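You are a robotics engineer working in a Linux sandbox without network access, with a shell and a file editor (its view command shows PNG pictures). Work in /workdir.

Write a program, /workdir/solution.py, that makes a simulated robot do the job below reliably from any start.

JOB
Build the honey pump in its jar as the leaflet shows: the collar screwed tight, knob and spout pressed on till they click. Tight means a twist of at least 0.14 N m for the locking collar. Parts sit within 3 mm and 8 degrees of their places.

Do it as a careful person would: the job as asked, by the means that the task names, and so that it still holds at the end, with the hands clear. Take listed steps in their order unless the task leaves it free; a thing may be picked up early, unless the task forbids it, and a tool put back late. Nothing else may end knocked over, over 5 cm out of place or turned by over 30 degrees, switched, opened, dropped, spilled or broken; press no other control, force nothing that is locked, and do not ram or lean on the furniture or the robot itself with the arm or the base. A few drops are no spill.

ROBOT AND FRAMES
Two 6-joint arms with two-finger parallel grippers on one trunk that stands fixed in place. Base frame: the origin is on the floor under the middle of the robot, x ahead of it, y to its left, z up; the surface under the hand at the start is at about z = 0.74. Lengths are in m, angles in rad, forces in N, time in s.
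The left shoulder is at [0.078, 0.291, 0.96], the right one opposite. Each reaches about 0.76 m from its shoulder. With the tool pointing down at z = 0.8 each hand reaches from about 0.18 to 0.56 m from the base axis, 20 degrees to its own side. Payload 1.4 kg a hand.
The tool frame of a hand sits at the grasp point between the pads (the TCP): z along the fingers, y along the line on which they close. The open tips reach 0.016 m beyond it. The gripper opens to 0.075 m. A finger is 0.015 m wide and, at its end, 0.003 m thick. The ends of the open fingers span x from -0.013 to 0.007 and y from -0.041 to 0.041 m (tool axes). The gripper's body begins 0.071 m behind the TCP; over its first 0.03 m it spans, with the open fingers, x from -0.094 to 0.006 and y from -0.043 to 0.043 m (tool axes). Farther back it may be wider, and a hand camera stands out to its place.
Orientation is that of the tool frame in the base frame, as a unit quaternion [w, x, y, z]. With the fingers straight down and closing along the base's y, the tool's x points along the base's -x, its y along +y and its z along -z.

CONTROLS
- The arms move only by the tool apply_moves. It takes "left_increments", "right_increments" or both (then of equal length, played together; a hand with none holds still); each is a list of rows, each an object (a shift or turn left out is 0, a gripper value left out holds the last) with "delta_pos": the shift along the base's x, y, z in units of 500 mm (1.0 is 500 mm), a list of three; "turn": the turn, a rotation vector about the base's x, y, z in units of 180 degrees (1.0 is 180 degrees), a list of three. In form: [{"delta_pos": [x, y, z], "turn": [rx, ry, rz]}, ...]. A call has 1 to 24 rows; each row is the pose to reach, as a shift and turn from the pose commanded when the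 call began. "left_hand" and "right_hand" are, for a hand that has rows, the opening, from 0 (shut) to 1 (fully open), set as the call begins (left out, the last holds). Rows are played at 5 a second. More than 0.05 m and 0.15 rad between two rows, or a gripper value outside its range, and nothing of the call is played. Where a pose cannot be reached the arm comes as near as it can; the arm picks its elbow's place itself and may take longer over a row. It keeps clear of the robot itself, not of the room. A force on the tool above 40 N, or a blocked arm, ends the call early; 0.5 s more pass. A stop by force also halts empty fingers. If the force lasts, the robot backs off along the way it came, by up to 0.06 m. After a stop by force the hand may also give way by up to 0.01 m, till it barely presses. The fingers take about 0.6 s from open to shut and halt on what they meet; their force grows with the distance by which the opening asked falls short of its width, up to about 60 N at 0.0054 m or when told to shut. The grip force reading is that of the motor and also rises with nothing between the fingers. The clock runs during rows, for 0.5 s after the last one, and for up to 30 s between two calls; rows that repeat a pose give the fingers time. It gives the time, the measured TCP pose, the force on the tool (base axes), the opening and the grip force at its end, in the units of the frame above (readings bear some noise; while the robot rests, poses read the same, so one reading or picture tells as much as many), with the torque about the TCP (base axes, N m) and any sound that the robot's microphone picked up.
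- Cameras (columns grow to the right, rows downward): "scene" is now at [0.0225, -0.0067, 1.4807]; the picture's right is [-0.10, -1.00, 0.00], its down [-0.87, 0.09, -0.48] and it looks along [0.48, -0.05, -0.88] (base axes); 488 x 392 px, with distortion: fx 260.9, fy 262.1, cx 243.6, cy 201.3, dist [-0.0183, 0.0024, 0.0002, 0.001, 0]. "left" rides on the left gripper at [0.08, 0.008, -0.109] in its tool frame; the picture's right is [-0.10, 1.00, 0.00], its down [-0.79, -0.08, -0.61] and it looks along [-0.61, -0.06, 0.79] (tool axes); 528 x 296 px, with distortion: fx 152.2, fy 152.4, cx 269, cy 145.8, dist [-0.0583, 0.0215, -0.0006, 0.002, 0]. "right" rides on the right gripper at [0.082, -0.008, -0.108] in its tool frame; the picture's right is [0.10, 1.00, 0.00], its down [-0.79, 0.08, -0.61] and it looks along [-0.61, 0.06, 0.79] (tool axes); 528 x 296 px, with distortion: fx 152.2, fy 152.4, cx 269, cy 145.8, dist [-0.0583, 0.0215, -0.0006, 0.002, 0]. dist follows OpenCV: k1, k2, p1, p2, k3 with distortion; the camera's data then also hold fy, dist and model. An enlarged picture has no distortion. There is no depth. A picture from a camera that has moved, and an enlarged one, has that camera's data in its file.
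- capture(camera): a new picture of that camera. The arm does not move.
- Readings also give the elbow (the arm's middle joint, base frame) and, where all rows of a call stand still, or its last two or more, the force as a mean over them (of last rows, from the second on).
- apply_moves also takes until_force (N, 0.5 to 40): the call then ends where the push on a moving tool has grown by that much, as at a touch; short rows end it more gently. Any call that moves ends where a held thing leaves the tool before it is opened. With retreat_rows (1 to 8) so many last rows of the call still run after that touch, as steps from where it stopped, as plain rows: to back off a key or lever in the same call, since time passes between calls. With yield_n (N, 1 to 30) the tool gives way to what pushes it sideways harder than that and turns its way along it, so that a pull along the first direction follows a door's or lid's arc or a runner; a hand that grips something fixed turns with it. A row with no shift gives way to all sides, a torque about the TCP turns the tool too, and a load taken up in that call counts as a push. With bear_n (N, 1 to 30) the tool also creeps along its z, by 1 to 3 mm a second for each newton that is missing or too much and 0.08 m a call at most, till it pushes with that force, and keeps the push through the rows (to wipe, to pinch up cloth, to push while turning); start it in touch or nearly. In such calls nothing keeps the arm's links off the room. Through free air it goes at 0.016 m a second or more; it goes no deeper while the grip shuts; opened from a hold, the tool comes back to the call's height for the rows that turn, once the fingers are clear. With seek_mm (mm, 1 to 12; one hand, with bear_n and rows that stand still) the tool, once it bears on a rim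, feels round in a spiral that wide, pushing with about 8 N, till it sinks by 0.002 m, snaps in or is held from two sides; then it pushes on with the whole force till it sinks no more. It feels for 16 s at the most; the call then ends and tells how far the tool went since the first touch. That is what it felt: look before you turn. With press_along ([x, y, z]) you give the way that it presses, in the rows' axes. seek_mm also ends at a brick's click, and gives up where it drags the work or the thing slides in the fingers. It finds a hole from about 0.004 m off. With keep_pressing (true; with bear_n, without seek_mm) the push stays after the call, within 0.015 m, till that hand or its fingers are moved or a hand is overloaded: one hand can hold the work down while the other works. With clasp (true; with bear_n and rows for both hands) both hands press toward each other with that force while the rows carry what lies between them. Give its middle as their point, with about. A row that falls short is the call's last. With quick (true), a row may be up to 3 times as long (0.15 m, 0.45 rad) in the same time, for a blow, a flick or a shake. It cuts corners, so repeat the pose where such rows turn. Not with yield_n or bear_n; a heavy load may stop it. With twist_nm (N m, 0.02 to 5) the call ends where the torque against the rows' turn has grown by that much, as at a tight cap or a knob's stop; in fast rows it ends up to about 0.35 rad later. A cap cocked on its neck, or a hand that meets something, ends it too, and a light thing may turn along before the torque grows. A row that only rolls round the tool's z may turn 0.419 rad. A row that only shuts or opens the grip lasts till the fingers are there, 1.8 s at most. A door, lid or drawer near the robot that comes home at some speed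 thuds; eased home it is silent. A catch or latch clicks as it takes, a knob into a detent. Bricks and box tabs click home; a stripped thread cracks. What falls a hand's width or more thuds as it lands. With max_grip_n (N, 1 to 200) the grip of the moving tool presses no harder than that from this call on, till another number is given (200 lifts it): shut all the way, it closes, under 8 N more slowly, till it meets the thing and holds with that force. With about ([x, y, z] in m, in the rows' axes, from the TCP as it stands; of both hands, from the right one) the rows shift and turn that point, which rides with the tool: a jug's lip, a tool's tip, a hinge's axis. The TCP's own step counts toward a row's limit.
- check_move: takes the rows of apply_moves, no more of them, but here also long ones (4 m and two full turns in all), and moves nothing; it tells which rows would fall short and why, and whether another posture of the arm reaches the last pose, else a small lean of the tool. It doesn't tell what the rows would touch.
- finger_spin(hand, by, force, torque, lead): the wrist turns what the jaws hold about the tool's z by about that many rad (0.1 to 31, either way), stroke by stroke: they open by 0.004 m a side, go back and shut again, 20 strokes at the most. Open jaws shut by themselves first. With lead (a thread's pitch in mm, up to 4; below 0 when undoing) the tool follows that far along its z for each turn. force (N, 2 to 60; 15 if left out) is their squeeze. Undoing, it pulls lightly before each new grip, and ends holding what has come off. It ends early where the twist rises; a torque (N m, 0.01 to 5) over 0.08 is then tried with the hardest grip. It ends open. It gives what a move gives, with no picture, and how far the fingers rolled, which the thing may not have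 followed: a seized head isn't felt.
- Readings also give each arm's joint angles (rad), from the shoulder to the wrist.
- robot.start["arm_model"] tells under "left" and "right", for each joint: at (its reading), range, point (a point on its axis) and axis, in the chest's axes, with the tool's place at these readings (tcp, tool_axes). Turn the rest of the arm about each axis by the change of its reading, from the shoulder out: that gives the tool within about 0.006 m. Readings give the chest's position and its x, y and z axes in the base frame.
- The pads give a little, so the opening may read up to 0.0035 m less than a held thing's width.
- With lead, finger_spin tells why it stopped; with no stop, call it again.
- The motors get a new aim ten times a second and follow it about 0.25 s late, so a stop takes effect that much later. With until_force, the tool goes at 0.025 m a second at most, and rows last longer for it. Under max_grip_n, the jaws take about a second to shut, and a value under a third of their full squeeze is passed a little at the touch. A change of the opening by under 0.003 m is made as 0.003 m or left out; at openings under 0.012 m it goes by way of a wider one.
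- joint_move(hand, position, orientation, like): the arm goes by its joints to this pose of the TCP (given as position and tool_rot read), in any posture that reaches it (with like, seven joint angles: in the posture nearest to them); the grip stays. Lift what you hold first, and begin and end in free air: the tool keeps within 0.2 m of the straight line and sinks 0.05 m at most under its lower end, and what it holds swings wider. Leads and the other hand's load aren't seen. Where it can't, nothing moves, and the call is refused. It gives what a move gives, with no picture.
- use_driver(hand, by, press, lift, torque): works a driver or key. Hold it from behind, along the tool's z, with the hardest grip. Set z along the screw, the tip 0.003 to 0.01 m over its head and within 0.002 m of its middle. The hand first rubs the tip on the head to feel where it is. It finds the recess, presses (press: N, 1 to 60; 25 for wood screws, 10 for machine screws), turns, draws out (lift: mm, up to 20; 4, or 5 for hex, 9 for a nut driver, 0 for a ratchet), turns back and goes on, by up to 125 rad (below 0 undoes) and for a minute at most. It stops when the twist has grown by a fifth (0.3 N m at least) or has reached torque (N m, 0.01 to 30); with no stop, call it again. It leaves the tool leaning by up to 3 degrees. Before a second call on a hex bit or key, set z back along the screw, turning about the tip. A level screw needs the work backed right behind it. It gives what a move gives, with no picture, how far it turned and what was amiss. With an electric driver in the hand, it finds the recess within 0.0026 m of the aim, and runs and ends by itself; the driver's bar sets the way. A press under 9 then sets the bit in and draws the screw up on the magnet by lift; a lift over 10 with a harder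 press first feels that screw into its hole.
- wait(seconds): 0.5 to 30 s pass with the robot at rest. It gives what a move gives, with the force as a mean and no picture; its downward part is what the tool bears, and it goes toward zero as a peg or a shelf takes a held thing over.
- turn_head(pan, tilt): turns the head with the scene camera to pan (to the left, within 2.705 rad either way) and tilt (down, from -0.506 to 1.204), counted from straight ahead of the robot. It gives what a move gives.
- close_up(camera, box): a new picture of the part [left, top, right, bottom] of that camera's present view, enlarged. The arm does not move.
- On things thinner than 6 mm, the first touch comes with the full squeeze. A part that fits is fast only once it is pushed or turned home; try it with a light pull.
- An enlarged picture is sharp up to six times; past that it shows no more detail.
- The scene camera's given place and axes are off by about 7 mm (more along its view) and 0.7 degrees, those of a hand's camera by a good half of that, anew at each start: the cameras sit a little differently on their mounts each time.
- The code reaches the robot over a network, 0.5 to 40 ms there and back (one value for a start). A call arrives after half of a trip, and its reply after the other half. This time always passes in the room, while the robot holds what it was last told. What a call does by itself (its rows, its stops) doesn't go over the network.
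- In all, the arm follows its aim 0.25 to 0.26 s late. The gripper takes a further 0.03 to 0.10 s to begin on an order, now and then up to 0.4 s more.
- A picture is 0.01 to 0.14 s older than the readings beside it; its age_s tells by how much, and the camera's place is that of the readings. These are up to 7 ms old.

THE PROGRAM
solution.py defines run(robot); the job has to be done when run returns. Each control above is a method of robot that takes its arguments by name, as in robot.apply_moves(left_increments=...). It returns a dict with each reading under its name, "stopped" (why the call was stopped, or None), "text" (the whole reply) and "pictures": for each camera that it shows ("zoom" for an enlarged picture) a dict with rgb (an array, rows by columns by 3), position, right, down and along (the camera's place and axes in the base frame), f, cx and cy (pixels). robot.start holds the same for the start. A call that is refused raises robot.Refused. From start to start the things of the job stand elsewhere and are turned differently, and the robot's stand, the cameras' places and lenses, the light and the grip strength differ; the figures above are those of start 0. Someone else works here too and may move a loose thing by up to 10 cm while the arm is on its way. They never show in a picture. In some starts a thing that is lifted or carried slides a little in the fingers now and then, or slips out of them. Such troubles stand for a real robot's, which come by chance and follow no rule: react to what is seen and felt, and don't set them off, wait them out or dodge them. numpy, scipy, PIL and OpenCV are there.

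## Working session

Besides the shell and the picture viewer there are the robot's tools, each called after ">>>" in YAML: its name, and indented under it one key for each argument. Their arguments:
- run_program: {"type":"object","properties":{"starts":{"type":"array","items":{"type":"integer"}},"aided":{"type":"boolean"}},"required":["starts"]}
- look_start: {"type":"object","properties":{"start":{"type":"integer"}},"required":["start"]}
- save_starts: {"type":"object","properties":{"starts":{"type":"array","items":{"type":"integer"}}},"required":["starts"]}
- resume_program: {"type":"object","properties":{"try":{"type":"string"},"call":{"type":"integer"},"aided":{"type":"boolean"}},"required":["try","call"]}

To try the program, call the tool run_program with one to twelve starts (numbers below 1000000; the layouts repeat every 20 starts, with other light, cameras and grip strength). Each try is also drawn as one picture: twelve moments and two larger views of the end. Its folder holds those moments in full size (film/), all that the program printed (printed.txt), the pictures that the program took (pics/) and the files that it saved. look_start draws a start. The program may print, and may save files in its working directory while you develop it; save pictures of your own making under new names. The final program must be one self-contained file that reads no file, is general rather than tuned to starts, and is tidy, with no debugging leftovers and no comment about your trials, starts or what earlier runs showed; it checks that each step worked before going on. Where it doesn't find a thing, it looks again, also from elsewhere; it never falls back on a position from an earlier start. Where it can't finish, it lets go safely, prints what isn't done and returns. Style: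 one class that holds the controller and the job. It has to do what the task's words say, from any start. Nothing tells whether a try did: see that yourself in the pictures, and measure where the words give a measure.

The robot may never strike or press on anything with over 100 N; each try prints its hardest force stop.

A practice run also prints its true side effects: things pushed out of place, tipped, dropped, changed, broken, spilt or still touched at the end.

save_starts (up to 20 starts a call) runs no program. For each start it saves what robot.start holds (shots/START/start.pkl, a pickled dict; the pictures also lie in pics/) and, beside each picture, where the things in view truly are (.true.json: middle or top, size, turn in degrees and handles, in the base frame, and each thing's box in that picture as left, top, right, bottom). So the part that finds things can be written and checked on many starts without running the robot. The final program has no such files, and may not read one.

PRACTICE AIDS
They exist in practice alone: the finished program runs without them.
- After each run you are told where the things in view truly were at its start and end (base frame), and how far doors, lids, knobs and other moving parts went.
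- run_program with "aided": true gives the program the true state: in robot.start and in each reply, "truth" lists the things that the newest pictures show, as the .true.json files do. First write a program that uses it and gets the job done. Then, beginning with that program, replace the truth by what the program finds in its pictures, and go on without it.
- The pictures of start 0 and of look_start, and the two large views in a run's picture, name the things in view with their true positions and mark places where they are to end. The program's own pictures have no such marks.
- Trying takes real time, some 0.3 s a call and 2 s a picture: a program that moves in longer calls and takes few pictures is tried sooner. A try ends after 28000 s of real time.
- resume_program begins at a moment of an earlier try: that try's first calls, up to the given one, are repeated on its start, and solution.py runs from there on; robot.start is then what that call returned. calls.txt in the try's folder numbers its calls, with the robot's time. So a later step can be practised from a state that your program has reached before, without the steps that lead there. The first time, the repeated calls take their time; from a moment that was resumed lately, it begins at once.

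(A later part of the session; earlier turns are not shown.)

```bash
cd /workdir && cat src/g_control.py src/h_look.py
```

```text
# ---------------------------------------------------------------- the controller and the job

class HoneyPump:
    """Drives the robot through the leaflet. A step that can't be done raises RuntimeError."""

    def __init__(self, robot):
        self.robot = robot
        self.troubles = RuntimeError, ValueError, robot.Refused
        self.reply = robot.start
        self.arms = [self.make_arm(name, side) for name, side in SIDES.items()]
        self.scene = Record(name="scene", lens=robot.start["pictures"]["scene"], chain=None)
        self.fixtures = []
        self.parts = kit_parts()
        self.kit = Record(**{part.name.replace(" ", "_"): part for part in self.parts})
        self.chance = np.random.default_rng(0)
        self.clicked = self.swaying = False
        self.set_seats()

    def make_arm(self, name, side):
        lens, shoulder = self.reply["pictures"][name], pose((0.06, 0.3 * side, 0.96))
        told = self.told_tool(name)
        arm = Record(name=name, side=side, lens=lens, shoulder=shoulder, foot=shoulder, flaws=FLAW_MEAN,
                     doubt=np.diag(FLAW_SPREAD ** 2), flank=np.zeros(6), way=np.ones(6), part=None,
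                     angles=joint_angles(inverse(shoulder) @ told), width=FULL_OPENING, placed=False, push=0.0,
                     mount=node(inverse(told) @ told_camera(lens), 4 * MM, 0.1 * DEG))
        arm.aim = arm.wanted = arm.angles
        arm.rest = joint_angles(tool_pose((0.19, 0.2 * side, 0.07), 0.8 * side, 0.15))
        self.renew(arm)
        return arm

    # ---- readings

    def told_tool(self, name):
        turn = Rotation.from_quat(np.roll(self.reply[name + "_tool_rot"], -1))
        return pose(self.reply[name + "_position"], turn.as_matrix())

    def take(self, reply):
        self.reply = reply
        self.clicked |= re.search("heard:.*(snap|click)", reply["text"]) is not None
        for arm in self.arms:
            angles = joint_angles(inverse(arm.shoulder) @ self.told_tool(arm.name))
            moved = length(tool_at(angles)[:3, 3] - tool_at(arm.angles)[:3, 3]) > 0.15 * MM
            width, arm.width = arm.width, reply[arm.name + "_width"]
            if moved or abs(width - arm.width) > 0.15 * MM or np.abs(angles - arm.angles).max() > 0.004:
                self.swaying |= np.abs(angles - arm.angles).max() > 0.05
                note_travel(arm, angles)
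                self.renew(arm)

    def renew(self, arm):
        """Gives the arm new nodes for where it is now; earlier views keep the ones that they saw."""
        tool, _, doubt = tool_doubt(arm)
        arm.tool = node(tool)
        arm.tool.weight = np.linalg.inv(doubt)
        arm.chain = arm.tool, arm.mount
        frames = true_links(arm, arm.angles)
        pieces = [(arm.name + " finger", FINGER_SHAPES[side], arm.tool, node(pose(side * arm.width / 2 * Y)))
                  for side in (-1, 1)]
        pieces += [("palm", PALM, arm.tool), *[("limb", form, node(frames[k])) for k, form in LIMB_SHAPES.items()]]
        arm.things = [thing(*piece, margin=25 * MM) for piece in pieces]

    def other(self, arm):
        return self.arms[arm is self.arms[0]]

    def standing(self, *left_out):
        """The fixtures, and the parts that are known to lie or sit somewhere."""
        return self.fixtures + [thing(part.name, part.shape, *part.chain) for part in self.parts
                                if len(part.chain) == 1 and not any(part is item for item in left_out)]

    def carried(self, arm):
        return arm.things + [thing(part.name, part.shape, arm.tool, part.chain[1]) for part in [arm.part] if part]

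    def held_pose(self, arm):
        return arm.tool.pose @ arm.part.chain[1].pose

    def part_with(self, arm):
        """Notes that the held part is no longer in the hand; gives it."""
        part, frame, arm.part = arm.part, self.held_pose(arm), None
        part.chain, part.over_pump = (node(frame, 3 * MM, 5 * DEG),), on_pump(frame)
        return part

    def things(self):
        return self.standing() + self.carried(self.arms[0]) + self.carried(self.arms[1])

    # ---- moving

    def send(self, arm, aims, **options):
        """Plays joint aims as rows; tells whether all of them were played."""
        for first in range(0, len(aims), 24):
            start, tools = tool_at(arm.aim), tool_at(np.array(aims[first:first + 24]))
            rows = [{"delta_pos": ((tool - start)[:3, 3] / 0.5).tolist(),
                     "turn": (rotvec(tool[:3, :3] @ start[:3, :3].T) / np.pi).tolist()} for tool in tools]
            self.take(self.robot.apply_moves(**{arm.name + "_increments": rows}, **options))
            arm.aim = aims[first:first + 24][-1]
            halted = self.reply["stopped"] or "out of reach" in self.reply["text"] or "seek_mm" in options
            if halted:
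                arm.push = 0.0
                self.jump(arm, arm.angles)
            if arm.part and arm.width < arm.part.width - 3 * MM:
                part = self.part_with(arm)
                part.chain = ()
                raise RuntimeError(f"the {part.name} slipped out of the fingers")
            if halted:
                return False
        return True

    def jump(self, arm, angles):
        """A move by absolute pose, after which the robot's aim is known again."""
        arm.aim = arm.wanted = angles
        aim = np.clip(angles + yielding(arm, angles), JOINT_LOW, JOINT_HIGH)
        tool, side = arm.shoulder @ tool_at(aim), arm.side
        turn = np.roll(Rotation.from_matrix(tool[:3, :3]).as_quat(), 1)
        like = [-side * aim[0], aim[1], 0.0, aim[2], aim[3], np.pi / 2 + side * aim[4], -side * aim[5]]
        with contextlib.suppress(self.robot.Refused):
            self.take(self.robot.joint_move(hand=arm.name, position=tool[:3, 3].tolist(), orientation=turn.tolist(),
                                            like=list(map(float, like))))
            arm.aim = aim

    def drive(self, arm, route, pace=1.0, **options):
        """Follows joint angles, aiming ahead by what friction and load hold back; tells whether it got through."""
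        if leeway(np.array(route)).min() < -0.12:
            raise RuntimeError(f"the {arm.name} arm can't reach that far")
        aims = [arm.aim]
        for there in route:
            way = np.where(np.abs(there - arm.wanted) > 1e-3, np.sign(there - arm.wanted), arm.way)
            lead = way * FRICTION_LAG + yielding(arm, there)
            if (way != arm.way).any():
                aims += row_aims(aims[-1], arm.wanted + lead, 1.0)
            aims += row_aims(aims[-1], there + lead, pace)
            arm.wanted, arm.way = there, way
        return self.send(arm, aims[1:], **options)

    def line(self, arm, tool):
        """Joint angles along the straight line from where the tool was sent last to a pose."""
        start = true_links(arm, arm.wanted)[6]
        count = 1 + int(length(twist(start, tool) * (1, 1, 1, 0.1, 0.1, 0.1)) / (10 * MM))
        return [motor_angles(arm, between(start, tool, k / count)) for k in range(1, count + 1)]

    def glide(self, arm, tool, pace=0.25):
        return self.drive(arm, self.line(arm, tool), pace)

    def trim(self, arm, share):
        """The robot's aim drifts off the one that is reckoned here; a share of what the arm missed is put down to that."""
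        arm.aim = arm.aim + share * np.clip(arm.angles - arm.wanted, -0.06, 0.06)

    def line_up(self, arm, tool, direction, within, point=(0, 0, 0)):
        """Brings a point of the tool to its place by short runs in a direction, since joints stick on small steps."""
        for run in range(8):
            miss = carry(arm.tool.pose, point) - carry(tool, point)
            if length(np.cross(miss, direction)) < within and length(miss) < 2 * MM + within:
                return
            if run > 2 and miss @ direction < -6 * MM:
                raise RuntimeError(f"the {arm.name} hand has met something")
            self.trim(arm, 0.7 if length(miss) > 2 * MM else 0.35)
            goal, start = (motor_angles(arm, pose(-back * direction) @ tool) for back in (0, 8 * MM))
            way = np.where(goal > start, 1, -1)
            self.drive(arm, [start - 0.6 * way * FRICTION_LAG, *np.linspace(start, goal, 4)[1:]], 0.6)

    def gaps(self, arm, postures, things):
        """The room that the arm and its load have in each of these postures."""
        frames = true_links(arm, postures)
        gaps = [limb_room(frames, things), hand_room(frames[:, 6], arm.width, things)]
        if arm.part:
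            gaps.append(clearance(frames[:, 6] @ arm.part.chain[1].pose, arm.part.beads, things))
        return np.min(gaps, 0)

    def find_route(self, arm, goal, strays, margin):
        """The shortest way through free air over some postures of raised arm and some stray ones, or None."""
        things = self.standing() + self.carried(self.other(arm))
        ends = np.array([arm.angles, goal])
        room, tools = self.gaps(arm, ends, things) - 1.5 * MM, tool_at(ends)

        def clear(postures):
            from_ends = length(tool_at(postures)[:, None, :3, 3] - tools[:, :3, 3])
            return self.gaps(arm, postures, things) > np.minimum((room + margin * from_ends / 0.15).min(1), margin)
        upward = np.vstack([Z, *hoop(0.5, 1, count=6)[1:6 * bool(strays) + 1]])
        raised = pose(np.multiply.outer((0.03, 0.08, 0.14), upward)[:, :, None]) @ tools
        raised = joint_angles(raised).reshape(-1, 6)
        lifts = [end + (0, -up, out, (up - out) * keep, 0, 0) for end in (*ends, ends.mean(0))
                 for up, out in ((0.12, 0), (0.3, 0), (0.3, -0.25), (0.5, 0.3), (0.7, 0.2)) for keep in (0, 1)]
        stops = np.vstack([arm.rest, raised, lifts])
        stops = np.vstack([stops, self.chance.choice(stops, strays) + self.chance.normal(0, 0.15, (strays, 6))])
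        stops = stops.clip(JOINT_LOW, JOINT_HIGH)
        stops = np.vstack([ends, stops[clear(stops)]])
        costs = length((stops[:, None] - stops) * (1, 1, 0.7, 0.4, 0.3, 0.2)) + 0.1
        checked = {}
        while len(checked) < 150 + 3 * strays:
            total, before = dijkstra(costs, indices=0, return_predecessors=True)
            if not np.isfinite(total[1]):
                break
            order = [1]
            while order[0]:
                order.insert(0, before[order[0]])
            for a, b in zip(order, order[1:]):
                if (a, b) not in checked:
                    checked[a, b] = clear(np.linspace(stops[a], stops[b], 3 + int(costs[a, b] / 0.025))).all()
                if not checked[a, b]:
                    costs[a, b] = np.inf
                    break
            else:
                return stops[order[1:]]
        return None

    def follow(self, arm, goal, efforts=3):
        """Takes the arm to joint angles through free air; tells whether it got there."""
        for strays, margin, pace in ((0, 22 * MM, 1), (150, 22 * MM, 1), (150, 8 * MM, 0.4))[:efforts]:
            route = self.find_route(arm, goal, strays, margin)
            if route is not None:
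                arrived = self.drive(arm, route, pace * (0.7 if arm.part else 1))
                self.trim(arm, 0.5 * arrived)
                return arrived
        return False

    def park(self, arm):
        if np.abs(arm.angles - arm.rest).max() > 0.1:
            self.follow(arm, arm.rest)

    def travel(self, arm, tool):
        """Takes the tool to a pose, with the other arm out of its way."""
        self.park(self.other(arm))
        if not self.follow(arm, motor_angles(arm, tool)):
            raise RuntimeError(f"the {arm.name} arm did not get through")

    def set_fingers(self, arm, opening, force=200):
        opening = float(np.clip(opening / FULL_OPENING, 0, 1))
        self.drive(arm, [arm.wanted], max_grip_n=force, **{arm.name + "_hand": opening})

    # ---- looking

    def snap(self, camera, around=None, radius=0.0):
        """A picture of a camera: the whole of it, or the enlarged surroundings of a point."""
        if around is None:
            picture = self.robot.capture(camera=camera.name)["pictures"][camera.name]
        else:
            box = zoom_box(camera.lens, carry(inverse(placed(camera.chain)), around), radius)
            picture = self.robot.close_up(camera=camera.name, box=box)["pictures"]["zoom"]
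        view = make_view(picture)
        view.camera, view.chain, view.things = camera, camera.chain or view.chain, self.things()
        return view

    def find_kit(self):
        """Finds the board and the jar with the scene camera, and sets everything in their frame."""
        for arm in self.arms:
            if self.fixtures:
                self.park(arm)
            else:
                self.jump(arm, arm.rest)
        for gaze in None, (0.0, 0.95), (0.6, 0.95), (-0.6, 0.95):
            if gaze and "head pan, tilt" in self.reply:
                self.take(self.robot.turn_head(pan=gaze[0], tilt=gaze[1]))
            self.scene.chain = None
            view = self.snap(self.scene)
            for guess in board_guesses(view):
                self.set_kit(guess)
                camera = node(inverse(guess) @ view.told, 30 * MM, 2 * DEG)
                view.chain, view.things, self.scene.chain = (camera,), self.things(), (camera,)
                motions = pose(grid(*[steps(-24, 24, 4) * MM] * 2, [0])) @ spin(Z, steps(-3, 3, 1) * DEG)[:, None]
                lock_on([view], camera, inverse(camera.pose) @ motions.reshape(-1, 4, 4) @ camera.pose, 10 * MM)
                views = self.scene_views()
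                fit(views, [camera], np.array([5, 3, 2, 1, 0, 0]) * MM, LANDMARKS)
                if kit_agreement(views) > 0.4:
                    yaw = rot(rotvec(view.told[:3, :3] @ camera.pose[:3, :3].T) * Z)
                    self.set_kit(pose(view.told[:3, 3] - yaw @ camera.pose[:3, 3], yaw))
                    self.scene.chain = node(camera.pose, 0.5 * MM, 0.05 * DEG),
                    return
        raise RuntimeError("the board with the jar was not found")

    def follow_kit(self):
        """The board is not fixed to the table; if it has shifted, the arms and the camera are set anew in its frame."""
        views, shift = self.scene_views(), node(np.eye(4), np.array([8, 8, 0.01]) * MM, np.array([0.01, 0.01, 2]) * DEG)
        for view in views:
            view.chain = shift, *view.chain
        fit(views, [shift], np.array([8, 5, 3, 2, 1, 0]) * MM, LANDMARKS)
        if kit_agreement(views) < 0.35:
            self.find_kit()
        elif length(twist(np.eye(4), shift.pose) * np.repeat([1, 0.2], 3)) > 1.2 * MM:
            self.scene.chain = node(placed(views[0].chain), 0.5 * MM, 0.05 * DEG),
            self.set_kit(self.arms[0].shoulder @ inverse(shift.pose @ self.arms[0].foot))

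    def set_kit(self, kit):
        self.fixtures = [thing(name, form, node(np.eye(4))) for name, form in
                         (("board", BOARD), ("stands", STANDS), ("jar", JAR), ("table", TABLE), ("room", KEEP_OUT))]
        self.fixtures.append(thing("trunk", TRUNK, node(inverse(kit)), margin=12 * MM))
        for arm in self.arms:
            arm.foot = inverse(kit) @ arm.shoulder
            arm.doubt[:6, :6] += np.diag([3 * MM, 3 * MM, 0, 0, 0, 0.4 * DEG]) ** 2
            self.renew(arm)

    def scene_views(self):
        return [self.snap(self.scene, (x, y, 0.02), 0.16) for x, y in grid((-0.11, 0.08), (-0.16, 0.16))]

    def place_camera(self, arm, view):
        """Places a hand's camera on the hand by the fingers in its pictures."""
        shifts, tool, fingers = pose(grid(*[steps(-10, 10, 1) * MM] * 3)), arm.tool.pose, [arm.name + " finger"]
        views = [view, self.snap(arm, carry(tool, -0.012 * Z), 0.035)]
        scores = sum(try_motions(each, tool @ shifts @ inverse(tool), 2.0, fingers) for each in views)
        arm.mount.pose = inverse(shifts[scores.argmax()]) @ arm.mount.prior
        fit(views, [arm.mount], np.array([2, 1, 0.5, 0]) * MM, fingers)

    def place_hand(self, arm, view):
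        """Places a hand by a whole picture of its camera; tells whether the picture bears that out.

        The hand is sought widely the first time, and whenever the kit doesn't show where it should.
        """
        reckoned, doubt = arm.tool.pose, np.sqrt(np.diag(np.linalg.inv(arm.tool.weight)))
        slack = np.clip(2 * length(doubt[:3]) + 0.4 * length(doubt[3:]), 2 * MM, 10 * MM)
        fit([view], [arm.tool], slack * np.array([1, 0.6, 0.3, 0]), LANDMARKS)
        nearby, score = arm.tool.pose, kit_agreement([view]) * arm.placed
        if score > 0.45:
            return True
        turns = pose(rotation=rot(grid(*[steps(-12, 12, 1) * DEG] * 2, steps(-7.5, 7.5, 2.5) * DEG)))
        motions, eye = pose(np.outer((-0.015, 0, 0.015), Z))[:, None] @ turns, pose(arm.mount.pose[:3, 3])
        weight, looser = arm.tool.weight, 16 if arm.placed else 1
        arm.tool.pose, arm.tool.weight = reckoned, weight / looser
        if lock_on([view], arm.tool, eye @ motions.reshape(-1, 4, 4) @ inverse(eye), 10 * MM) > max(0.4, score + 0.15):
            arm.placed, arm.doubt = True, arm.doubt * looser
            return True
        arm.tool.pose, arm.tool.weight = nearby if score > 0.3 else reckoned, weight
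        if not arm.placed:
            raise RuntimeError(f"the {arm.name} camera did not make out the kit")
        return score > 0.3

    def look(self, arm, around, radius):
        """A whole and an enlarged picture of a hand's camera, with the hand placed by them."""
        if self.swaying:
            self.take(self.robot.wait(seconds=0.7))
            self.swaying = False
        views = [self.snap(arm)]
        if not arm.placed:
            self.place_camera(arm, views[0])
        sure = self.place_hand(arm, views[0])
        views.append(self.snap(arm, around, radius))
        if sure:
            self.learn(arm, fit(views, [arm.tool], (1.5 * MM, 0.7 * MM, 0), LANDMARKS))
        return views

    def learn(self, arm, information):
        floor = np.diag(np.repeat([0.25 * MM, 0.06 * DEG], 3) ** 2)
        learn_flaws(arm, arm.tool.pose, np.linalg.inv(np.linalg.inv(information + np.eye(6)) + floor))
        arm.tool.prior, arm.tool.weight = arm.tool.pose, np.linalg.inv(tool_doubt(arm)[2])

    def go_to_watch(self, arm, target, distances, worth, screens=(), squints=(0,)):
        """Aims a hand's camera at a target from the free place whose line of sight is worth most."""
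        heading, slope, distance, roll, squint = grid(steps(-165, 180, 15) * DEG, steps(0, 70, 10) * DEG, distances,
                                                      steps(-90, 90, 30) * DEG, squints).T
        sights = tool_pose(target, heading, slope, roll) @ pose(-np.outer(distance, Z))
        tools = sights @ spin(X, squint) @ spin(Y, 15 * DEG) @ pose(-arm.mount.pose[:3, 3])
        postures = motor_angles(arm, tools)
        scores = worth(sights) - 1.5 * distance - 0.03 * length(postures - arm.angles) - 0.2 * np.abs(squint)
        usable = np.flatnonzero((leeway(postures) > 0.05) & (tools[:, 2, 3] > 0.12) & np.isfinite(scores))
        screens = [*screens, *self.other(arm).things]
        things = self.standing() + self.carried(self.other(arm)) + screens
        for batch in np.array_split(usable[np.argsort(-scores[usable])], 1 + len(usable) // 40):
            batch = batch[~hidden(np.asarray(target), sights[batch, :3, 3], screens, start=10 * MM)]
            for k in batch[self.gaps(arm, postures[batch], things) > 26 * MM] if len(batch) else ():
                if self.follow(arm, postures[k], 1):
                    return True
        return False
```

```bash
cd /workdir && cat src/i_survey.py src/j_plan.py
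```

```text
    # ---- finding the parts

    def look_over(self, gaze, places):
        """Views of the whole board from the scene camera, and from both hands along a line of sight."""
        def worth(sights):
            return sights[:, :3, 2] @ gaze + 0.5 * np.abs(sights[:, 1, 1] * gaze[2])
        for arm in self.arms:
            self.park(arm)
        views, screens = self.scene_views(), self.standing(*[part for part in self.parts if not part.done])
        for arm in self.arms:
            for around in np.multiply(places, (1, arm.side, 1)):
                if self.go_to_watch(arm, around, (0.34, 0.39, 0.45), worth, screens):
                    views += self.look(arm, around, 0.135)[1:]
            self.park(arm)
        return views

    def survey(self, views):
        """Places every loose part that the views show; one that they don't speak against stays where it was."""
        loose = [part for part in self.parts if not part.done and len(part.chain) < 2]
        earlier = {part.name: part.chain for part in loose}
        for part in loose:
            part.guesses = [placed(part.chain)] if part.chain else part.guesses
            part.chain, views = (), showing(views, part)
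        order = "knob ring lid body collar spout plunger spring ball".split()
        for afresh in False, True:
            for part in sorted(loose, key=lambda part: order.index(part.name.split()[-1])):
                if not part.chain and (afresh or part.guesses):
                    found = [clues(view) for view in views]
                    frames = [*part.guesses, *(likely_poses(part, found, self.chance) if afresh else ())]
                    score, link = best_fit(part, frames, found)
                    if score > (0.1 if afresh else 0.18):
                        part.chain = link,
                    elif score > -0.05 and not afresh:
                        part.chain = earlier[part.name]
                    views = showing(views, part, *part.chain)
        for part in loose:
            part.views = views
        return views

    def confirm(self, arm, part, afresh=False):
        """Refines a loose part's place by a hand's camera; one that isn't there is forgotten."""
        if on_pump(placed(part.chain)):
            return self.watch(part, placed(part.chain), [arm])
        middle, radius = carry(placed(part.chain), part.shape.middle), part.shape.reach + 30 * MM
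        views = part.views or [self.snap(self.scene, middle, radius)]
        views = showing(views + self.look(arm, middle, radius)[1:], part)
        found, link = [clues(view) for view in views], node(placed(part.chain), 3 * MM, 5 * DEG)
        if afresh:
            near = SEARCH_AREA[length((SEARCH_AREA - middle)[:, :2]) < 20 * MM]
            score, best = best_fit(part, [link.pose, *likely_poses(part, found, self.chance, near)], found)
            link = best if score > 0 else link
        fit_part(part, link, showing(views, part, link), (3 * MM, 2 * MM, 1 * MM, 0.5 * MM, 0))
        part.chain, part.views = (link,), views
        outlined = agreement(showing(views[-1:], part, link), part.name)[0] > 0.29
        if not outlined and support(part, link.pose, found[-1]) < 0.08:
            part.chain, part.views, part.guesses = (), views[-1:], []
        return bool(part.chain)

    def watch(self, part, frame, hands):
        """Places a part that is on the pump, near a pose; one that the cameras don't show there is forgotten."""
        link = node(frame, *part.seat.play)
        around, radius = carry(frame, part.shape.middle), part.shape.reach + 25 * MM
        views = [self.look(hand, around, radius)[1] for hand in hands] + [self.snap(self.scene, around, radius)]
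        views = showing(views, part, link)
        shifts = grid(steps(-4, 4, 1), steps(-4, 4, 1), steps(-8, 16, 1)) * MM
        scores = sum(try_motions(view, pose(shifts), 1.5, [part.name]) for view in views) - length(shifts * (30, 30, 8))
        link.pose, link.prior = pose(shifts[scores.argmax()] * [(1, 1, 1), Z]) @ frame
        fit(views, [link], np.array([1.5, 1, 0.6, 0]) * MM, [part.name])
        part.chain = (link,) if agreement(views, part.name)[0] > part.seat.plainness else ()
        return bool(part.chain)

    def view_closely(self, point, distances, worth, **options):
        """Sends the nearer hand, or else the other one, to look at a point; gives those that got there."""
        for arm in sorted(self.arms, key=lambda arm: length(arm.foot[:3, 3] - point)):
            self.park(self.other(arm))
            if not arm.part and self.go_to_watch(arm, point, distances, worth, **options):
                return [arm]
        return []

    def inspect(self, part):
        """Has a close look at a loose part, from a side from which it has not been seen yet."""
        middle = carry(placed(part.chain), part.shape.middle)
        seen = unit([X, *[middle - placed(view.chain)[:3, 3] for view in part.views]])

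        def worth(sights):
            return np.minimum(angle_between(sights[:, None, :3, 2], seen).min(1), 0.6)
        hands = self.view_closely(middle, (0.26, 0.32, 0.4), worth, screens=self.standing(part))
        return not hands or self.confirm(hands[0], part, afresh=True)

    def locate(self, part):
        views = []
        for gaze, places in ROUNDS:
            if part.chain and self.inspect(part):
                return
            refuting = part.views * (len(part.views) == 1)
            views = self.survey(views + refuting + self.look_over(gaze, places))
        if not part.chain or not self.inspect(part):
            raise RuntimeError(f"the {part.name} was not found")

    def find_parts(self):
        views = []
        for gaze, places in ROUNDS:
            if not all(part.chain for part in self.parts):
                views = self.survey(views + self.look_over(gaze, places))

    # ---- planning

    def hold_costs(self, arm, frames, grips, things, lift=LIFT, spare=SPARE, approach=APPROACH):
        """What it costs an arm to be at a part in each of these poses by each grip; infinite where it can't."""
        if frames.ndim > 2 and len(frames) > 1 and frames.size * len(grips.tools) > 16 * 100000:
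            return np.concatenate([self.hold_costs(arm, half, grips, things, lift, spare, approach)
                                   for half in np.array_split(frames, 2)])
        tools = frames[..., None, :, :] @ grips.tools
        costs = np.where(tools[..., 2, 2] < 0.2, 0.0, np.inf)
        openings = np.broadcast_to(grips.widths + spare, costs.shape)

        def reach(tools, _):
            return 25 * (leeway(motor_angles(arm, tools)) - 0.04)

        def room(tools, openings):
            gap = hand_room(tools, openings, things) / MM
            return np.maximum(gap - 0.5, (gap + 2.5) / 25)

        def shut_room(tools, openings):
            return 3 * finger_room(tools, openings - spare - 1 * MM, things) / MM + 5

        def elbow_room(tools, _):
            return limb_room(true_links(arm, motor_angles(arm, tools)), things) / MM - 3

        def comfort(tools, _):
            postures = motor_angles(arm, tools) + 0.25 * arm.side * np.eye(6)[0]
            return 1 / (0.01 + postures ** 2 @ (0.5, 0.1, 0, 0, 0.15, 0.1))
        ends = [*dict.fromkeys([(0, 0), (lift, 0), (0, approach)])]
        tests = [*itertools.product((reach, room), [*ends, (lift / 2, 0)]), *itertools.product([elbow_room], ends),
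                 (shut_room, (0, 0)), (comfort, (0, 0))]
        for test, (up, back) in tests:
            live = np.isfinite(costs)
            if live.any():
                margin = test(pose(up * Z) @ tools[live] @ pose(-back * Z), openings[live])
                costs[live] += np.where(margin > 0, 1 / (np.abs(margin) + 0.1), np.inf)
        return costs

    def gate_pose(self, gate):
        """The pose of a part as it begins to pass a gate."""
        upright = placed(self.kit.body.chain)[:3, :3] if self.kit.body.done else np.eye(3)
        heading = rot(rotvec(upright) * Z)
        return pose(carry(placed(gate.host.chain), gate.point) - gate.height * Z, heading)

    def rest_pose(self, part):
        """Where a part comes to rest on its seat."""
        frame = self.gate_pose(part.seat.gates[-1])
        frame[2, 3] = part.seat.height
        return frame

    def seat_costs(self, arm, part, grips):
        """What it costs to put a part on its seat: for each depth to let go at, each turn of it and each grip."""
        gates, depths = part.seat.gates, part.seat.depths
        frames = pose(-np.outer(depths, Z))[:, None] @ self.gate_pose(gates[-1]) @ part.symmetries
        lift = self.gate_pose(gates[0])[2, 3] + HOVER - frames[0, 0, 2, 3]
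        costs = self.hold_costs(arm, frames, grips, self.standing(part), lift, RELEASE)
        if part.seat.clicks:
            costs[..., length(carry(grips.tools, 8 * MM * Z)[:, :2]) > 14 * MM] = np.inf
        live = np.isfinite(costs)
        if live.any():
            postures = motor_angles(arm, (frames[:, :, None] @ grips.tools)[live])
            frames = links(postures)
            lever = length((frames[:, 6] - frames[:, 3])[:, :2, 3])
            costs[live] += 0.2 / leeway(postures) + 3 * np.tanh((lever / 0.15) ** 2) * part.seat.clicks
        return costs + 0.5 * np.arange(len(depths))[:, None, None]

    def free_spots(self, part, ups):
        """Poses in which a part can be set down on the board with one of these sides up, at the roomiest places."""
        flat = lay_flat(part, pose(rotation=swing(ups, Z)) @ pose(-part.shape.middle))
        flat[:, 2, 3] -= headroom(part.shape, pose(0.5 * Z) @ flat)[0] - 0.5
        turns = [spin(Z, steps(0, 0 if part.round and frame[2, 2] > 0.9 else 340, 20) * DEG) @ frame for frame in flat]
        others = [item for item in self.standing(part) if item.name not in ("board", "table", "room", "trunk")]
        room = cv2.distanceTransform(1 - footprint(others, 90), cv2.DIST_L2, 5) * CELL
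        places = grid(steps(-90, 90, 1), steps(-90, 90, 1), [0]) * CELL
        appeal = self.chance.normal(0, 1 * MM, len(places)) - 0.03 * length(places - (-0.1, 0, 0))
        offsets, footing = part.beads[:, :3] - part.shape.middle, (26 if part is self.kit.lid else 44) * MM
        core = part.shape.middle + unit(offsets) * np.minimum(length(offsets), footing)[:, None]
        spots = []
        for turn in np.vstack(turns):
            gaps = cv2.erode(room, footprint([thing("", part.shape, node(turn))], 25)).ravel()
            on_board = ground(places + carry(turn, core).min(0)) + ground(places + carry(turn, core).max(0)) == 0
            worth = np.where(on_board & (gaps > 9 * MM), np.minimum(gaps, 35 * MM) + appeal, -np.inf)
            for _ in range(8):
                if np.isfinite(worth.max()):
                    spots.append(pose(places[worth.argmax()]) @ turn)
                    worth[length(places - places[worth.argmax()]) < 50 * MM] = -np.inf
        return np.reshape(spots, (-1, 4, 4))

    def detours(self, part, direct):
        """Spots to set a part down at and take it anew; the cost of finishing from each, and by each grip."""
        spots, things = self.free_spots(part, part.rests), self.standing(part)
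        holds = np.array([self.hold_costs(arm, spots[:, None] @ part.symmetries, part.grips, things).min(1)
                          for arm in self.arms])
        by_grip, rolling = direct, spots[:, 2, 2] < 0.9
        for _ in range(3):
            by_spot = (holds + by_grip[:, None]).min((0, 2)) + DETOUR * (1 + rolling * part.round)
            by_grip = np.minimum(direct, (holds + by_spot[:, None]).min(1, initial=np.inf) + part.grips.costs)
        return spots, by_spot, by_grip

    def direct_costs(self, part):
        return np.array([self.seat_costs(arm, part, part.grips).min((0, 1)) for arm in self.arms]) + part.grips.costs

    def plan_strokes(self):
        """The arm, and its grip, that can turn the collar farthest at a stroke; and the collar's turns along it."""
        tools = tool_pose(17 * MM * Z, 0, steps(-40, 50, 5) * DEG) @ pose(np.array([2, 0, -6]) * MM)
        ways = Record(tools=tools, widths=np.full(len(tools), COLLAR_WIDTH))
        turns = spin(Z, steps(360, -360, -5) * DEG)
        frames = pose(np.r_[self.rest_pose(self.kit.collar)[:2, 3], COLLAR_HOME]) @ turns
        costs = np.array([self.hold_costs(arm, frames, ways, self.standing(), 0, RELEASE) for arm in self.arms])
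        for count in range(25, 4, -2):
            sums = np.lib.stride_tricks.sliding_window_view(costs, count, axis=1).sum(-1)
            if np.isfinite(sums.min()):
                side, first, k = np.unravel_index(sums.argmin(), sums.shape)
                return self.arms[side], turns[first:first + count] @ tools[k]
        raise RuntimeError("no hand can turn the collar")

    def plan_pick(self, part):
        """The best way to take a loose part.

        In a tight place the hand may come from straight above, and askew: the part then turns to the fingers.
        """
        frames, things = placed(part.chain) @ part.symmetries, self.standing(part)
        ways, picks = [], []
        for turn, along in [(SKEWS[0], True)] + [(turn, False) for turn in SKEWS]:
            way = Record(skew=pose(8 * MM * Z, rot(turn)) @ pose(-8 * MM * Z), spare=SPARE + 20 * MM * length(turn),
                         along=along)
            askew = Record(tools=part.grips.tools @ way.skew, widths=part.grips.widths)
            costs = np.array([self.hold_costs(arm, frames, askew, things, LIFT, way.spare, APPROACH * along)
                              for arm in self.arms])
            tools, live = frames[:, None] @ askew.tools, np.isfinite(costs).any(0)
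            if not along:
                live[live] = fitting(thing("", part.shape, *part.chain), tools[live],
                                     np.broadcast_to(askew.widths + way.spare, live.shape)[live], -Z)
            costs += np.where(live, 0.5 * (not along) + 12 * length(turn), np.inf)
            costs += sum(3 * (angle_between(tools[..., :3, 2], tried) < 20 * DEG) for tried in part.tried)
            ways.append(way)
            picks.append(costs)
            if np.min(picks) < 3:
                break
        onward = self.direct_costs(part)
        if (picks + onward[:, None]).min() > 1.5 * DETOUR:
            onward = self.detours(part, onward)[2]
        costs = picks + np.square(picks) / 10 + onward[:, None]
        best = way, side, turn, k = np.unravel_index(costs.argmin(), costs.shape)
        return Record(arm=self.arms[side], grip=part.symmetries[turn] @ part.grips.tools[k], width=part.grips.widths[k],
                      cost=costs[best], risk=np.array(picks)[best], onward=onward, **vars(ways[way]))

    def plan_drag(self, part, plan):
        """The arm, the pose of its shut fingertips on a part, and a shift that betters a plan to take it; or None.

        The steeper the fingers stand, the better they catch.
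        """
        frame, things = placed(part.chain), self.standing(part)
        if part.name not in SQUAT or abs(frame[2, 2]) < 0.95:
            return None
        corners = carry(frame, part.shape.corners)
        heights = corners @ frame[:3, 2] * frame[2, 2]
        top = corners[heights > heights.max() - 0.5 * MM].mean(0)
        shifts = np.multiply.outer((0.04, 0.08, 0.12), hoop(1, 0, count=24)[1:]).reshape(-1, 3)
        ways = pose(np.multiply.outer(steps(0.125, 1, 0.125), shifts)) @ frame
        shifts = shifts[(clearance(pose(3 * MM * Z) @ ways, part.beads, things).min(0) > -1 * MM)
                        & (np.abs(headroom(part.shape, ways[-1]).min(0)) < 3 * MM)]
        ends = pose(shifts)[:, None] @ frame @ part.symmetries
        picks = np.array([self.hold_costs(arm, ends, part.grips, things).min(1) for arm in self.arms])
        picks, best = (picks + plan.onward[:, None]).min((0, 2)), (plan.cost, None)
        for arm in self.arms:
            leans = grid(steps(-180, 175, 5), steps(0, 70, 5), steps(-180, 170, 10)) * DEG
            for _ in range(3):
                tips = tool_pose(top, *leans.T) @ pose(np.array([-1, 0, -16]) * MM)
                tips[:, 2, 3] += np.abs(tips[:, 2, :2]) @ (4 * MM, 4 * MM)
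                costs = self.hold_costs(arm, np.eye(4), Record(tools=tips, widths=0.0), things, HOVER, 0, 0)
                costs += 2 / np.maximum(-tips[:, 2, 2] - tips[:, 2, 0].clip(0), 0.01)
                few = np.argsort(costs)[:150]
                leans = np.repeat(leans[few], 30, 0) + self.chance.normal(0, 2 * DEG, (4500, 3))
            ways = pose(np.multiply.outer((0.3, 0.6, 1), shifts))
            costs = (self.hold_costs(arm, ways, Record(tools=tips[few], widths=0.0), things, HOVER, 0, 0).mean(0)
                     + costs[few] + picks[:, None])
            if costs.min(initial=np.inf) < best[0]:
                shift, k = np.unravel_index(costs.argmin(), costs.shape)
                best = costs.min(), (arm, tips[few[k]], shifts[shift])
        return best[1]
```

```bash
cd /workdir && cat src/k_handle.py src/l_job.py
```

```text
    # ---- handling

    def pick(self, part, plan):
        """Takes hold of a part; gives the arm that has it."""
        if not np.isfinite(plan.cost):
            raise RuntimeError(f"no hand can get at the {part.name}")
        arm, grip = plan.arm, plan.grip @ plan.skew
        planned = placed(part.chain) @ grip
        part.tried.append(planned[:3, 2])
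        self.set_fingers(arm, plan.width + plan.spare)
        way = planned[:3, 2] if plan.along else -Z
        self.travel(arm, pose(-APPROACH * way) @ planned)
        if not self.confirm(arm, part) or length(twist(planned, placed(part.chain) @ grip) * REACH) > 8 * MM:
            raise RuntimeError(f"the {part.name} was not where it had been")
        tool = placed(part.chain) @ grip
        # On the board's edge, the finger on the low side has to touch first, or the part is pushed off.
        sides = ground(carry(tool, np.outer((plan.width / 2, -plan.width / 2), Y) + 8 * MM * Z))
        self.close_in(arm, tool @ pose(2.5 * MM * np.sign(sides[0] - sides[1]) * Y), way)
        self.grasp(arm, plan.width, part.force)
        slip = twist(tool, arm.tool.pose) * (1, 0, 1, 0, 1, 0)
        held = node(inverse(twisted(plan.grip, slip)), 2 * MM, 3 * DEG)
        arm.part, part.width, part.chain, part.views, part.guesses = part, arm.width, (arm.tool, held), [], []
        return arm

    def drag(self, part, plan):
        """Draws a part to a better place with the shut fingertips on top of it; tells whether there was a way.

        The tips first rub a small circle, so that they drop into the part's hole if it has one.
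        """
        way = self.plan_drag(part, plan)
        if way:
            arm, tool, shift = way
            self.set_fingers(arm, 0)
            self.travel(arm, pose(HOVER * Z) @ tool)
            self.look(arm, tool[:3, 3], 80 * MM)
            self.line_up(arm, pose(4 * MM * Z) @ tool, -Z, 1.5 * MM, 15 * MM * Z)
            self.glide(arm, pose(-2 * MM * Z) @ tool, 0.1)
            arm.push = 2.0
            self.drive(arm, [motor_angles(arm, pose(spot * MM) @ tool) for spot in (*hoop(4, -2, count=8), -2 * Z)], 0.1)
            self.glide(arm, pose(shift - 2 * MM * Z) @ tool, 0.15)
            arm.push = 0.0
            self.glide(arm, pose(shift + HOVER * Z) @ tool)
            part.guesses = list(pose(np.outer((0, 1), shift)) @ placed(part.chain))
            part.chain, part.views, part.tried = (), [], []
        return bool(way)

    def close_in(self, arm, tool, way):
        """Brings the open fingers along a way to a grip."""
        for back, within in (0.6 * APPROACH, 2.5 * MM), (0, 1.2 * MM):
            self.glide(arm, pose(-back * way) @ tool)
            self.line_up(arm, pose(-back * way) @ tool, way, within)

    def grasp(self, arm, width, force):
        """Shuts the fingers gently, and then firmly if they have met something of this width."""
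        self.set_fingers(arm, 0, 8)
        if arm.width > width + 3.5 * MM:
            self.set_fingers(arm, 0, min(force, 18))
        if abs(arm.width - width) > 3.5 * MM:
            self.back_off(arm, width + SPARE)
            raise RuntimeError("the fingers missed the part")
        self.set_fingers(arm, 0, force)

    def lift(self, arm):
        """Raises the held part straight up, clear of what it stood on."""
        held, top = self.held_pose(arm), self.gate_pose(arm.part.seat.gates[0])[2, 3] + HOVER
        self.glide(arm, pose((top - held[2, 3] if on_pump(held) else LIFT) * Z) @ true_links(arm, arm.wanted)[6])

    def back_off(self, arm, opening):
        """Opens the fingers and draws the hand back along them."""
        self.set_fingers(arm, opening)
        self.glide(arm, arm.tool.pose @ pose(-APPROACH * Z))

    def let_go(self, arm):
        self.part_with(arm)
        self.back_off(arm, arm.width + RELEASE + 1 * MM)

    def measure(self, arm, around, radius, helpers=(), hosts=()):
        """Places the held part in the hand, and what it is to go on, by all cameras that can see them."""
        part, held = arm.part, arm.part.chain[1]
        hands, hosts = [arm, *helpers], [host for host in hosts if host.chain]
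        for host in hosts:
            frame = placed(host.chain)
            host.chain = node(pose((host.seat.height - frame[2, 3]) * Z) @ frame, *host.seat.play),
        views = [view for hand in hands for view in self.look(hand, around, radius)]
        views.append(self.snap(self.scene, around, radius))
        zooms = views[1::2] + views[-1:]
        pivots = [0] if "ball" in part.name else steps(-24, 24, 2)
        slips = twist_grid(steps(-12, 12, 1.5), [0], steps(-12, 12, 1.5), [0], pivots, [0])
        pad = pose(8 * MM * Z)
        slips, doubt = pad @ twisted(np.eye(4), slips) @ inverse(pad), length(slips / np.repeat([8 * MM, 16 * DEG], 3))
        motions = arm.tool.pose @ slips @ inverse(arm.tool.pose)
        scores = sum(try_motions(view, motions, max(1.0, 0.7 * MM * view.size[1] / 2 / radius), [part.name])
                     for view in zooms)
        held.pose = held.prior = slips[(scores - 0.04 * doubt).argmax()] @ held.pose
        nodes = [held, self.scene.chain[0], *[hand.tool for hand in helpers], *[host.chain[0] for host in hosts]]
        names = [part.name, *LANDMARKS, *[host.name for host in hosts]]
        fit(views, nodes, np.array([1.5, 1, 0.6, 0.3, 0]) * MM, names)

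    def attend(self, arm, point, descent):
        """Sends the free hand to watch a point from across the line of sight of this arm, which is to descend."""
        helper, own = self.other(arm), unit(point - placed(arm.chain)[:3, 3])
        lowered = [thing(item.name, item.shape, node(pose(-descent * Z)), *item.chain, margin=5 * MM)
                   for item in arm.things]

        def worth(sights):
            return np.abs(np.cross(sights[:, :3, 2], own)[:, 2]) + 0.3 * sights[:, 2, 2]
        return [helper] * self.go_to_watch(helper, point, (0.24, 0.28, 0.33, 0.4), worth, lowered)

    def tool_over(self, arm, gate, turn, height):
        """The tool's pose with the held part so high over a gate."""
        return pose(height * Z) @ self.gate_pose(gate) @ turn @ inverse(arm.part.chain[1].pose)

    def offset(self, arm, gate, turn):
        """How far the held part is from entering a gate."""
        mouth = carry(placed(gate.host.chain), gate.point)
        return carry(arm.tool.pose @ inverse(self.tool_over(arm, gate, turn, 0)), mouth) - mouth

    def align(self, arm, gate, turn, helpers):
        """Brings the held part to just over a gate."""
        part = arm.part
        for allowed in np.array([1.2, 1.2, 1.6, 2]) * gate.within:
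            mouth = carry(placed(gate.host.chain), gate.point)
            middle = (mouth + carry(self.held_pose(arm), part.shape.middle)) / 2
            self.measure(arm, middle, 0.8 * part.shape.reach + 25 * MM, helpers, [gate.host])
            miss, tool = self.offset(arm, gate, turn), self.tool_over(arm, gate, turn, 5 * MM)
            if length(miss[:2]) < allowed and miss[2] < 9 * MM:
                return
            if miss[2] > 12 * MM:
                self.glide(arm, tool)
            point = carry(inverse(self.tool_over(arm, gate, turn, 0)), carry(placed(gate.host.chain), gate.point))
            self.line_up(arm, tool, -Z, gate.within, point)
            if gate.within > 1.2 * MM:
                return

    def seek(self, arm, force=5):
        """Feels round on a rim till the held part sinks in."""
        self.send(arm, [arm.aim] * 2, bear_n=force, seek_mm=4, press_along=[0, 0, -1])

    def put(self, arm, turn, depth):
        """Lowers the held part through the gates of its seat, watched by the other hand."""
        gates = arm.part.seat.gates
        self.travel(arm, self.tool_over(arm, gates[0], turn, HOVER))
        descent = self.held_pose(arm)[2, 3] - self.gate_pose(gates[-1])[2, 3] + depth
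        helpers = self.attend(arm, carry(placed(gates[-1].host.chain), gates[-1].point).clip((-1, -1, 0.1)), descent)
        for gate in gates:
            for _ in range(4):
                self.align(arm, gate, turn, helpers)
                below = min(depth, 9 * MM)
                self.glide(arm, self.tool_over(arm, gate, turn, -below), 0.06)
                if self.offset(arm, gate, turn)[2] > 5.5 * MM - below:
                    self.seek(arm)
                if self.offset(arm, gate, turn)[2] < 5.5 * MM - below:
                    break
                self.glide(arm, self.tool_over(arm, gate, turn, 12 * MM))
            else:
                raise RuntimeError(f"the {arm.part.name} did not go in")
        if depth > below:
            self.glide(arm, self.tool_over(arm, gate, turn, -depth), 0.15)
        return helpers

    def press(self, arm):
        """Pushes the held part home, harder by steps and then rocking it, till it clicks or the arm can do no more."""
        part, gate = arm.part, arm.part.seat.gates[-1]
        offs = length(twist(self.gate_pose(gate) @ part.symmetries, self.held_pose(arm))[:, 3:])
        turn, rocks = part.symmetries[offs.argmin()], [spin(axis, 2.5 * DEG) for axis in (Y, -Y, X, -X)]
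        arm.push = 33
        while np.abs(yielding(arm, arm.wanted)).max() > MOST_YIELD:
            arm.push -= 1
        efforts = [(push, np.eye(4)) for push in range(arm.push, 7, -3)][::-1] + [(arm.push, rock) for rock in rocks]
        for push, rock in efforts:
            arm.push = push
            if self.clicked or not self.glide(arm, self.tool_over(arm, gate, rock @ turn, -part.seat.depths[0])):
                break
        arm.push = 0.0
        self.glide(arm, self.tool_over(arm, gate, turn, part.seat.height - self.gate_pose(gate)[2, 3]))

    # ---- the job

    def set_seats(self):
        """For each part: the gates that it passes, how deep it may be let go, and the height at which it rests."""
        kit, jar = self.kit, Record(name="jar", chain=())

        def gate(host, point, height, within):
            return Record(host=host, point=np.multiply(point, MM), height=height * MM, within=within * MM)

        def seat(height, depths, *gates, clicks=False, shades=None, plainness=0.37, play=((0.8, 0.8, 1), 2.5)):
            return Record(height=height * MM, depths=np.multiply(depths, MM), gates=gates, clicks=clicks, shades=shades,
                          plainness=plainness, play=(np.multiply(play[0], MM), np.multiply(play[1], DEG)))
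        barrel, outlet, rod = (kit.body, (*BARREL, 112)), (kit.body, (*OUTLET, 103.7)), (kit.plunger, (0, 0, 85))
        kit.body.seat = seat(4.3, [13], gate(jar, (0, 0, JAR_TOP), 0, 6), gate(jar, (0, 0, 15), 0, 1.5),
                             plainness=0.45, play=((0.6, 0.6, 0.05), (0.05, 0.05, 1)))
        kit.first_ball.seat = seat(20, [-4, -8], gate(*barrel, -8, 2.5), shades=(3, 13.8))
        kit.second_ball.seat = seat(20, [-4, -8], gate(*outlet, -8, 2), shades=(3, 10.7))
        kit.spring.seat = seat(28, [30, 22, 15], gate(*barrel, 0, 0.6), shades=(10.6, 13.8))
        kit.plunger.seat = seat(83, [35, 25], gate(*barrel, 0, 0.4))
        kit.lid.seat = seat(90.3, [26, 20, 14], gate(kit.body, (0, 7, 165), 0, 3), gate(kit.body, (0, 0, 112), 0, 0.6),
                            plainness=0.57)
        kit.collar.seat = seat(100.2, [14, 10], gate(*rod, 23, 1), gate(*barrel, 0, 0.6))
        kit.ring.seat = seat(120.4, [25, 18, 12], gate(*rod, 0, 0.8))
        kit.knob.seat = seat(158, [11], gate(*rod, 0, 0.6), clicks=True)
        kit.spout.seat = seat(108.4, [17], gate(*outlet, -16, 0.8), clicks=True, plainness=0.3)

    def holding(self, arm):
        """The grip as it now is."""
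        return Record(tools=inverse(arm.part.chain[1].pose)[None], widths=np.array([arm.width]))

    def holder(self, part):
        return next((arm for arm in self.arms if arm.part is part), None)

    def set_down(self, arm, spots, costs=0.0, limit=np.inf):
        """Sets the held part down at the best of some spots, if that costs less than a limit."""
        part = arm.part
        frames = spots[:, None] @ part.symmetries
        costs = self.hold_costs(arm, frames, self.holding(arm), self.standing(part))[..., 0].T + costs
        if costs.min(initial=np.inf) >= limit:
            return False
        tool = frames[np.unravel_index(costs.T.argmin(), costs.T.shape)] @ inverse(part.chain[1].pose)
        self.travel(arm, pose(LIFT * Z) @ tool)
        self.glide(arm, pose(8 * MM * Z) @ tool)
        self.glide(arm, pose(-1 * MM * Z) @ tool, 0.06)
        if arm.tool.pose[2, 3] > tool[2, 3] + 8 * MM:
            raise RuntimeError(f"the {part.name} did not come down on the board")
        self.let_go(arm)
        return True

    def bring(self, part):
        """Gets a part into a hand that can put it on its seat; gives the arm, the part's turn and its depth."""
        for _ in range(7):
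            if not self.holder(part):
                self.locate(part)
                plan = self.plan_pick(part)
                if (plan.risk > 7 or plan.cost > 26) and self.drag(part, plan):
                    continue
                self.lift(self.pick(part, plan))
                part.tried.pop()
            arm = self.holder(part)
            self.measure(arm, carry(self.held_pose(arm), part.shape.middle), part.shape.reach + 25 * MM)
            costs = self.seat_costs(arm, part, self.holding(arm))[..., 0]
            if costs.min() > 20 and self.set_down(arm, *self.detours(part, self.direct_costs(part))[:2], costs.min()):
                continue
            if not np.isfinite(costs.min()):
                break
            depth, turn = np.unravel_index(costs.argmin(), costs.shape)
            return arm, part.symmetries[turn], part.seat.depths[depth]
        raise RuntimeError(f"no grip was found with which the {part.name} goes in")

    def peer(self, part):
        """Looks down a tube for a part: the metal that it shades is as bright as the tube's rim while it is bare."""
        gate, rest = part.seat.gates[0], self.rest_pose(part)
        mouth, (inner, outer) = carry(placed(gate.host.chain), gate.point), part.seat.shades
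        for arm in self.view_closely(mouth, (0.17, 0.2, 0.24), lambda sights: -40 * sights[:, 2, 2],
                                     squints=steps(-40, 40, 20) * DEG):
            view = self.look(arm, mouth, 30 * MM)[1]
            shaded = carry(rest, hoop(inner, 0) * MM)
            shaded = shaded[~hidden(placed(view.chain)[:3, 3], shaded, view.things, start=50 * MM)]
            if len(shaded):
                return colours(view, shaded).mean() < 0.32 * colours(view, mouth + hoop(outer, 0) * MM).mean()
        return False

    def seated(self, part, hands=()):
        """Whether the cameras show a part on its seat; one that is yet to click may stand a little proud."""
        rest = self.rest_pose(part)
        if part.seat.shades:
            part.chain = ()
            return self.peer(part)
        hands = hands or self.view_closely(carry(rest, part.shape.middle).clip((-1, -1, 0.1)), (0.2, 0.25, 0.3),
                                           lambda sights: -np.abs(sights[:, 2, 2] + 0.6))
        if not self.watch(part, rest, hands):
            return False
        proud = 2 * (part.seat.clicks and not self.clicked)
        off = twist(rest, placed(part.chain)) / np.r_[np.array([3, 3, 3 + proud]) * MM, np.array([6, 6, 5]) * DEG]
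        return np.abs(off[:5 if part.round else 6]).max() < 1

    def leave(self, arm, helpers=()):
        """Leaves the held part on its seat, pressed if it clicks, and sees that it is there."""
        part = arm.part
        if part.seat.clicks:
            self.press(arm)
        self.let_go(arm)
        if not self.seated(part, [arm, *helpers]):
            raise RuntimeError(f"the {part.name} is not home")

    def install(self, part):
        """Puts a part on its seat; if it doesn't click by the grip that brought it, it is gripped anew."""
        near = on_pump(placed(part.chain)) if part.chain else part.over_pump
        if self.holder(part) or not near or not self.seated(part):
            arm, turn, depth = self.bring(part)
            self.clicked = False
            self.follow_kit()
            self.leave(arm, self.put(arm, turn, depth))
        if part.seat.clicks and not self.clicked:
            self.leave(self.pick(part, self.plan_pick(part)))
            if not self.clicked:
                raise RuntimeError(f"the {part.name} has not clicked")
        part.done = True

    def turn_collar(self, arm, stroke, pace, force, most):
        """One stroke and the way back with open fingers; gives the twist at its end, infinite if it was stopped."""
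        self.grasp(arm, COLLAR_WIDTH, force)
        arm.push = 4.0
        free = self.drive(arm, stroke[::2], pace, twist_nm=most)
        felt = self.reply[arm.name + "_ft_torque"][2] if free else np.inf
        arm.push = 0.0
        self.set_fingers(arm, COLLAR_WIDTH + RELEASE)
        reached = length(stroke - arm.angles).argmin()
        self.drive(arm, [*stroke[reached:0:-2], stroke[0]])
        return felt

    def tighten(self, collar):
        """Screws the collar down; once it resists, it has to stand a slow turn with a hard grip as well."""
        arm, grips = self.plan_strokes()
        self.set_fingers(arm, COLLAR_WIDTH + RELEASE)
        home = pose(np.r_[self.rest_pose(collar)[:2, 3], COLLAR_HOME])
        self.travel(arm, home @ grips[0] @ pose(-APPROACH * Z))
        self.look(arm, home[:3, 3], 50 * MM)
        self.close_in(arm, home @ grips[0], grips[0, :3, 2])
        stroke = np.array([motor_angles(arm, home @ grip) for grip in grips])
        for _ in range(350 // len(stroke)):
            if (self.turn_collar(arm, stroke, 0.9, 28, 0.2) > 0.6 * TIGHT
                    and self.turn_collar(arm, stroke[:9], 0.25, 45, TIGHT) > TIGHT):
                break
        else:
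            raise RuntimeError("the collar does not come tight")
        self.back_off(arm, COLLAR_WIDTH + RELEASE)
        collar.seat.height = COLLAR_HOME
        if not self.seated(collar):
            raise RuntimeError("the collar is tight, but not down on the lid")

    def stand_down(self):
        """Clears the hands from the work; what they hold is set down on the board."""
        for arm in self.arms:
            arm.push = 0.0
            with contextlib.suppress(*self.troubles):
                close = self.gaps(arm, arm.angles[None], self.standing())[0] < 12 * MM
                if arm.part:
                    if close:
                        self.lift(arm)
                    self.set_down(arm, self.free_spots(arm.part, arm.part.rests))
                elif close:
                    self.back_off(arm, arm.width + RELEASE)
        for arm in self.arms:
            with contextlib.suppress(*self.troubles):
                self.park(arm)

    def persist(self, step, *arguments):
        """Tries a step till it works; tells whether it did."""
        for _ in range(ATTEMPTS):
            try:
                if self.scene.chain and step != self.find_kit:
                    self.follow_kit()
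                step(*arguments)
                return True
            except self.troubles as trouble:
                print(f"Trouble: {trouble}.")
                self.stand_down()
        return False

    def build(self):
        tasks = [("find the kit", self.find_kit), ("find the parts", self.find_parts)]
        for part in self.parts:
            tasks.append((f"fit the {part.name}", self.install, part))
            if part is self.kit.collar:
                tasks.append(("tighten the collar", self.tighten, part))
        while tasks and self.persist(*tasks[0][1:]):
            tasks.pop(0)
        self.stand_down()
        print("Not done: " + ", ".join(task[0] for task in tasks) if tasks else "The pump is built.")


def run(robot):
    HoneyPump(robot).build()
```

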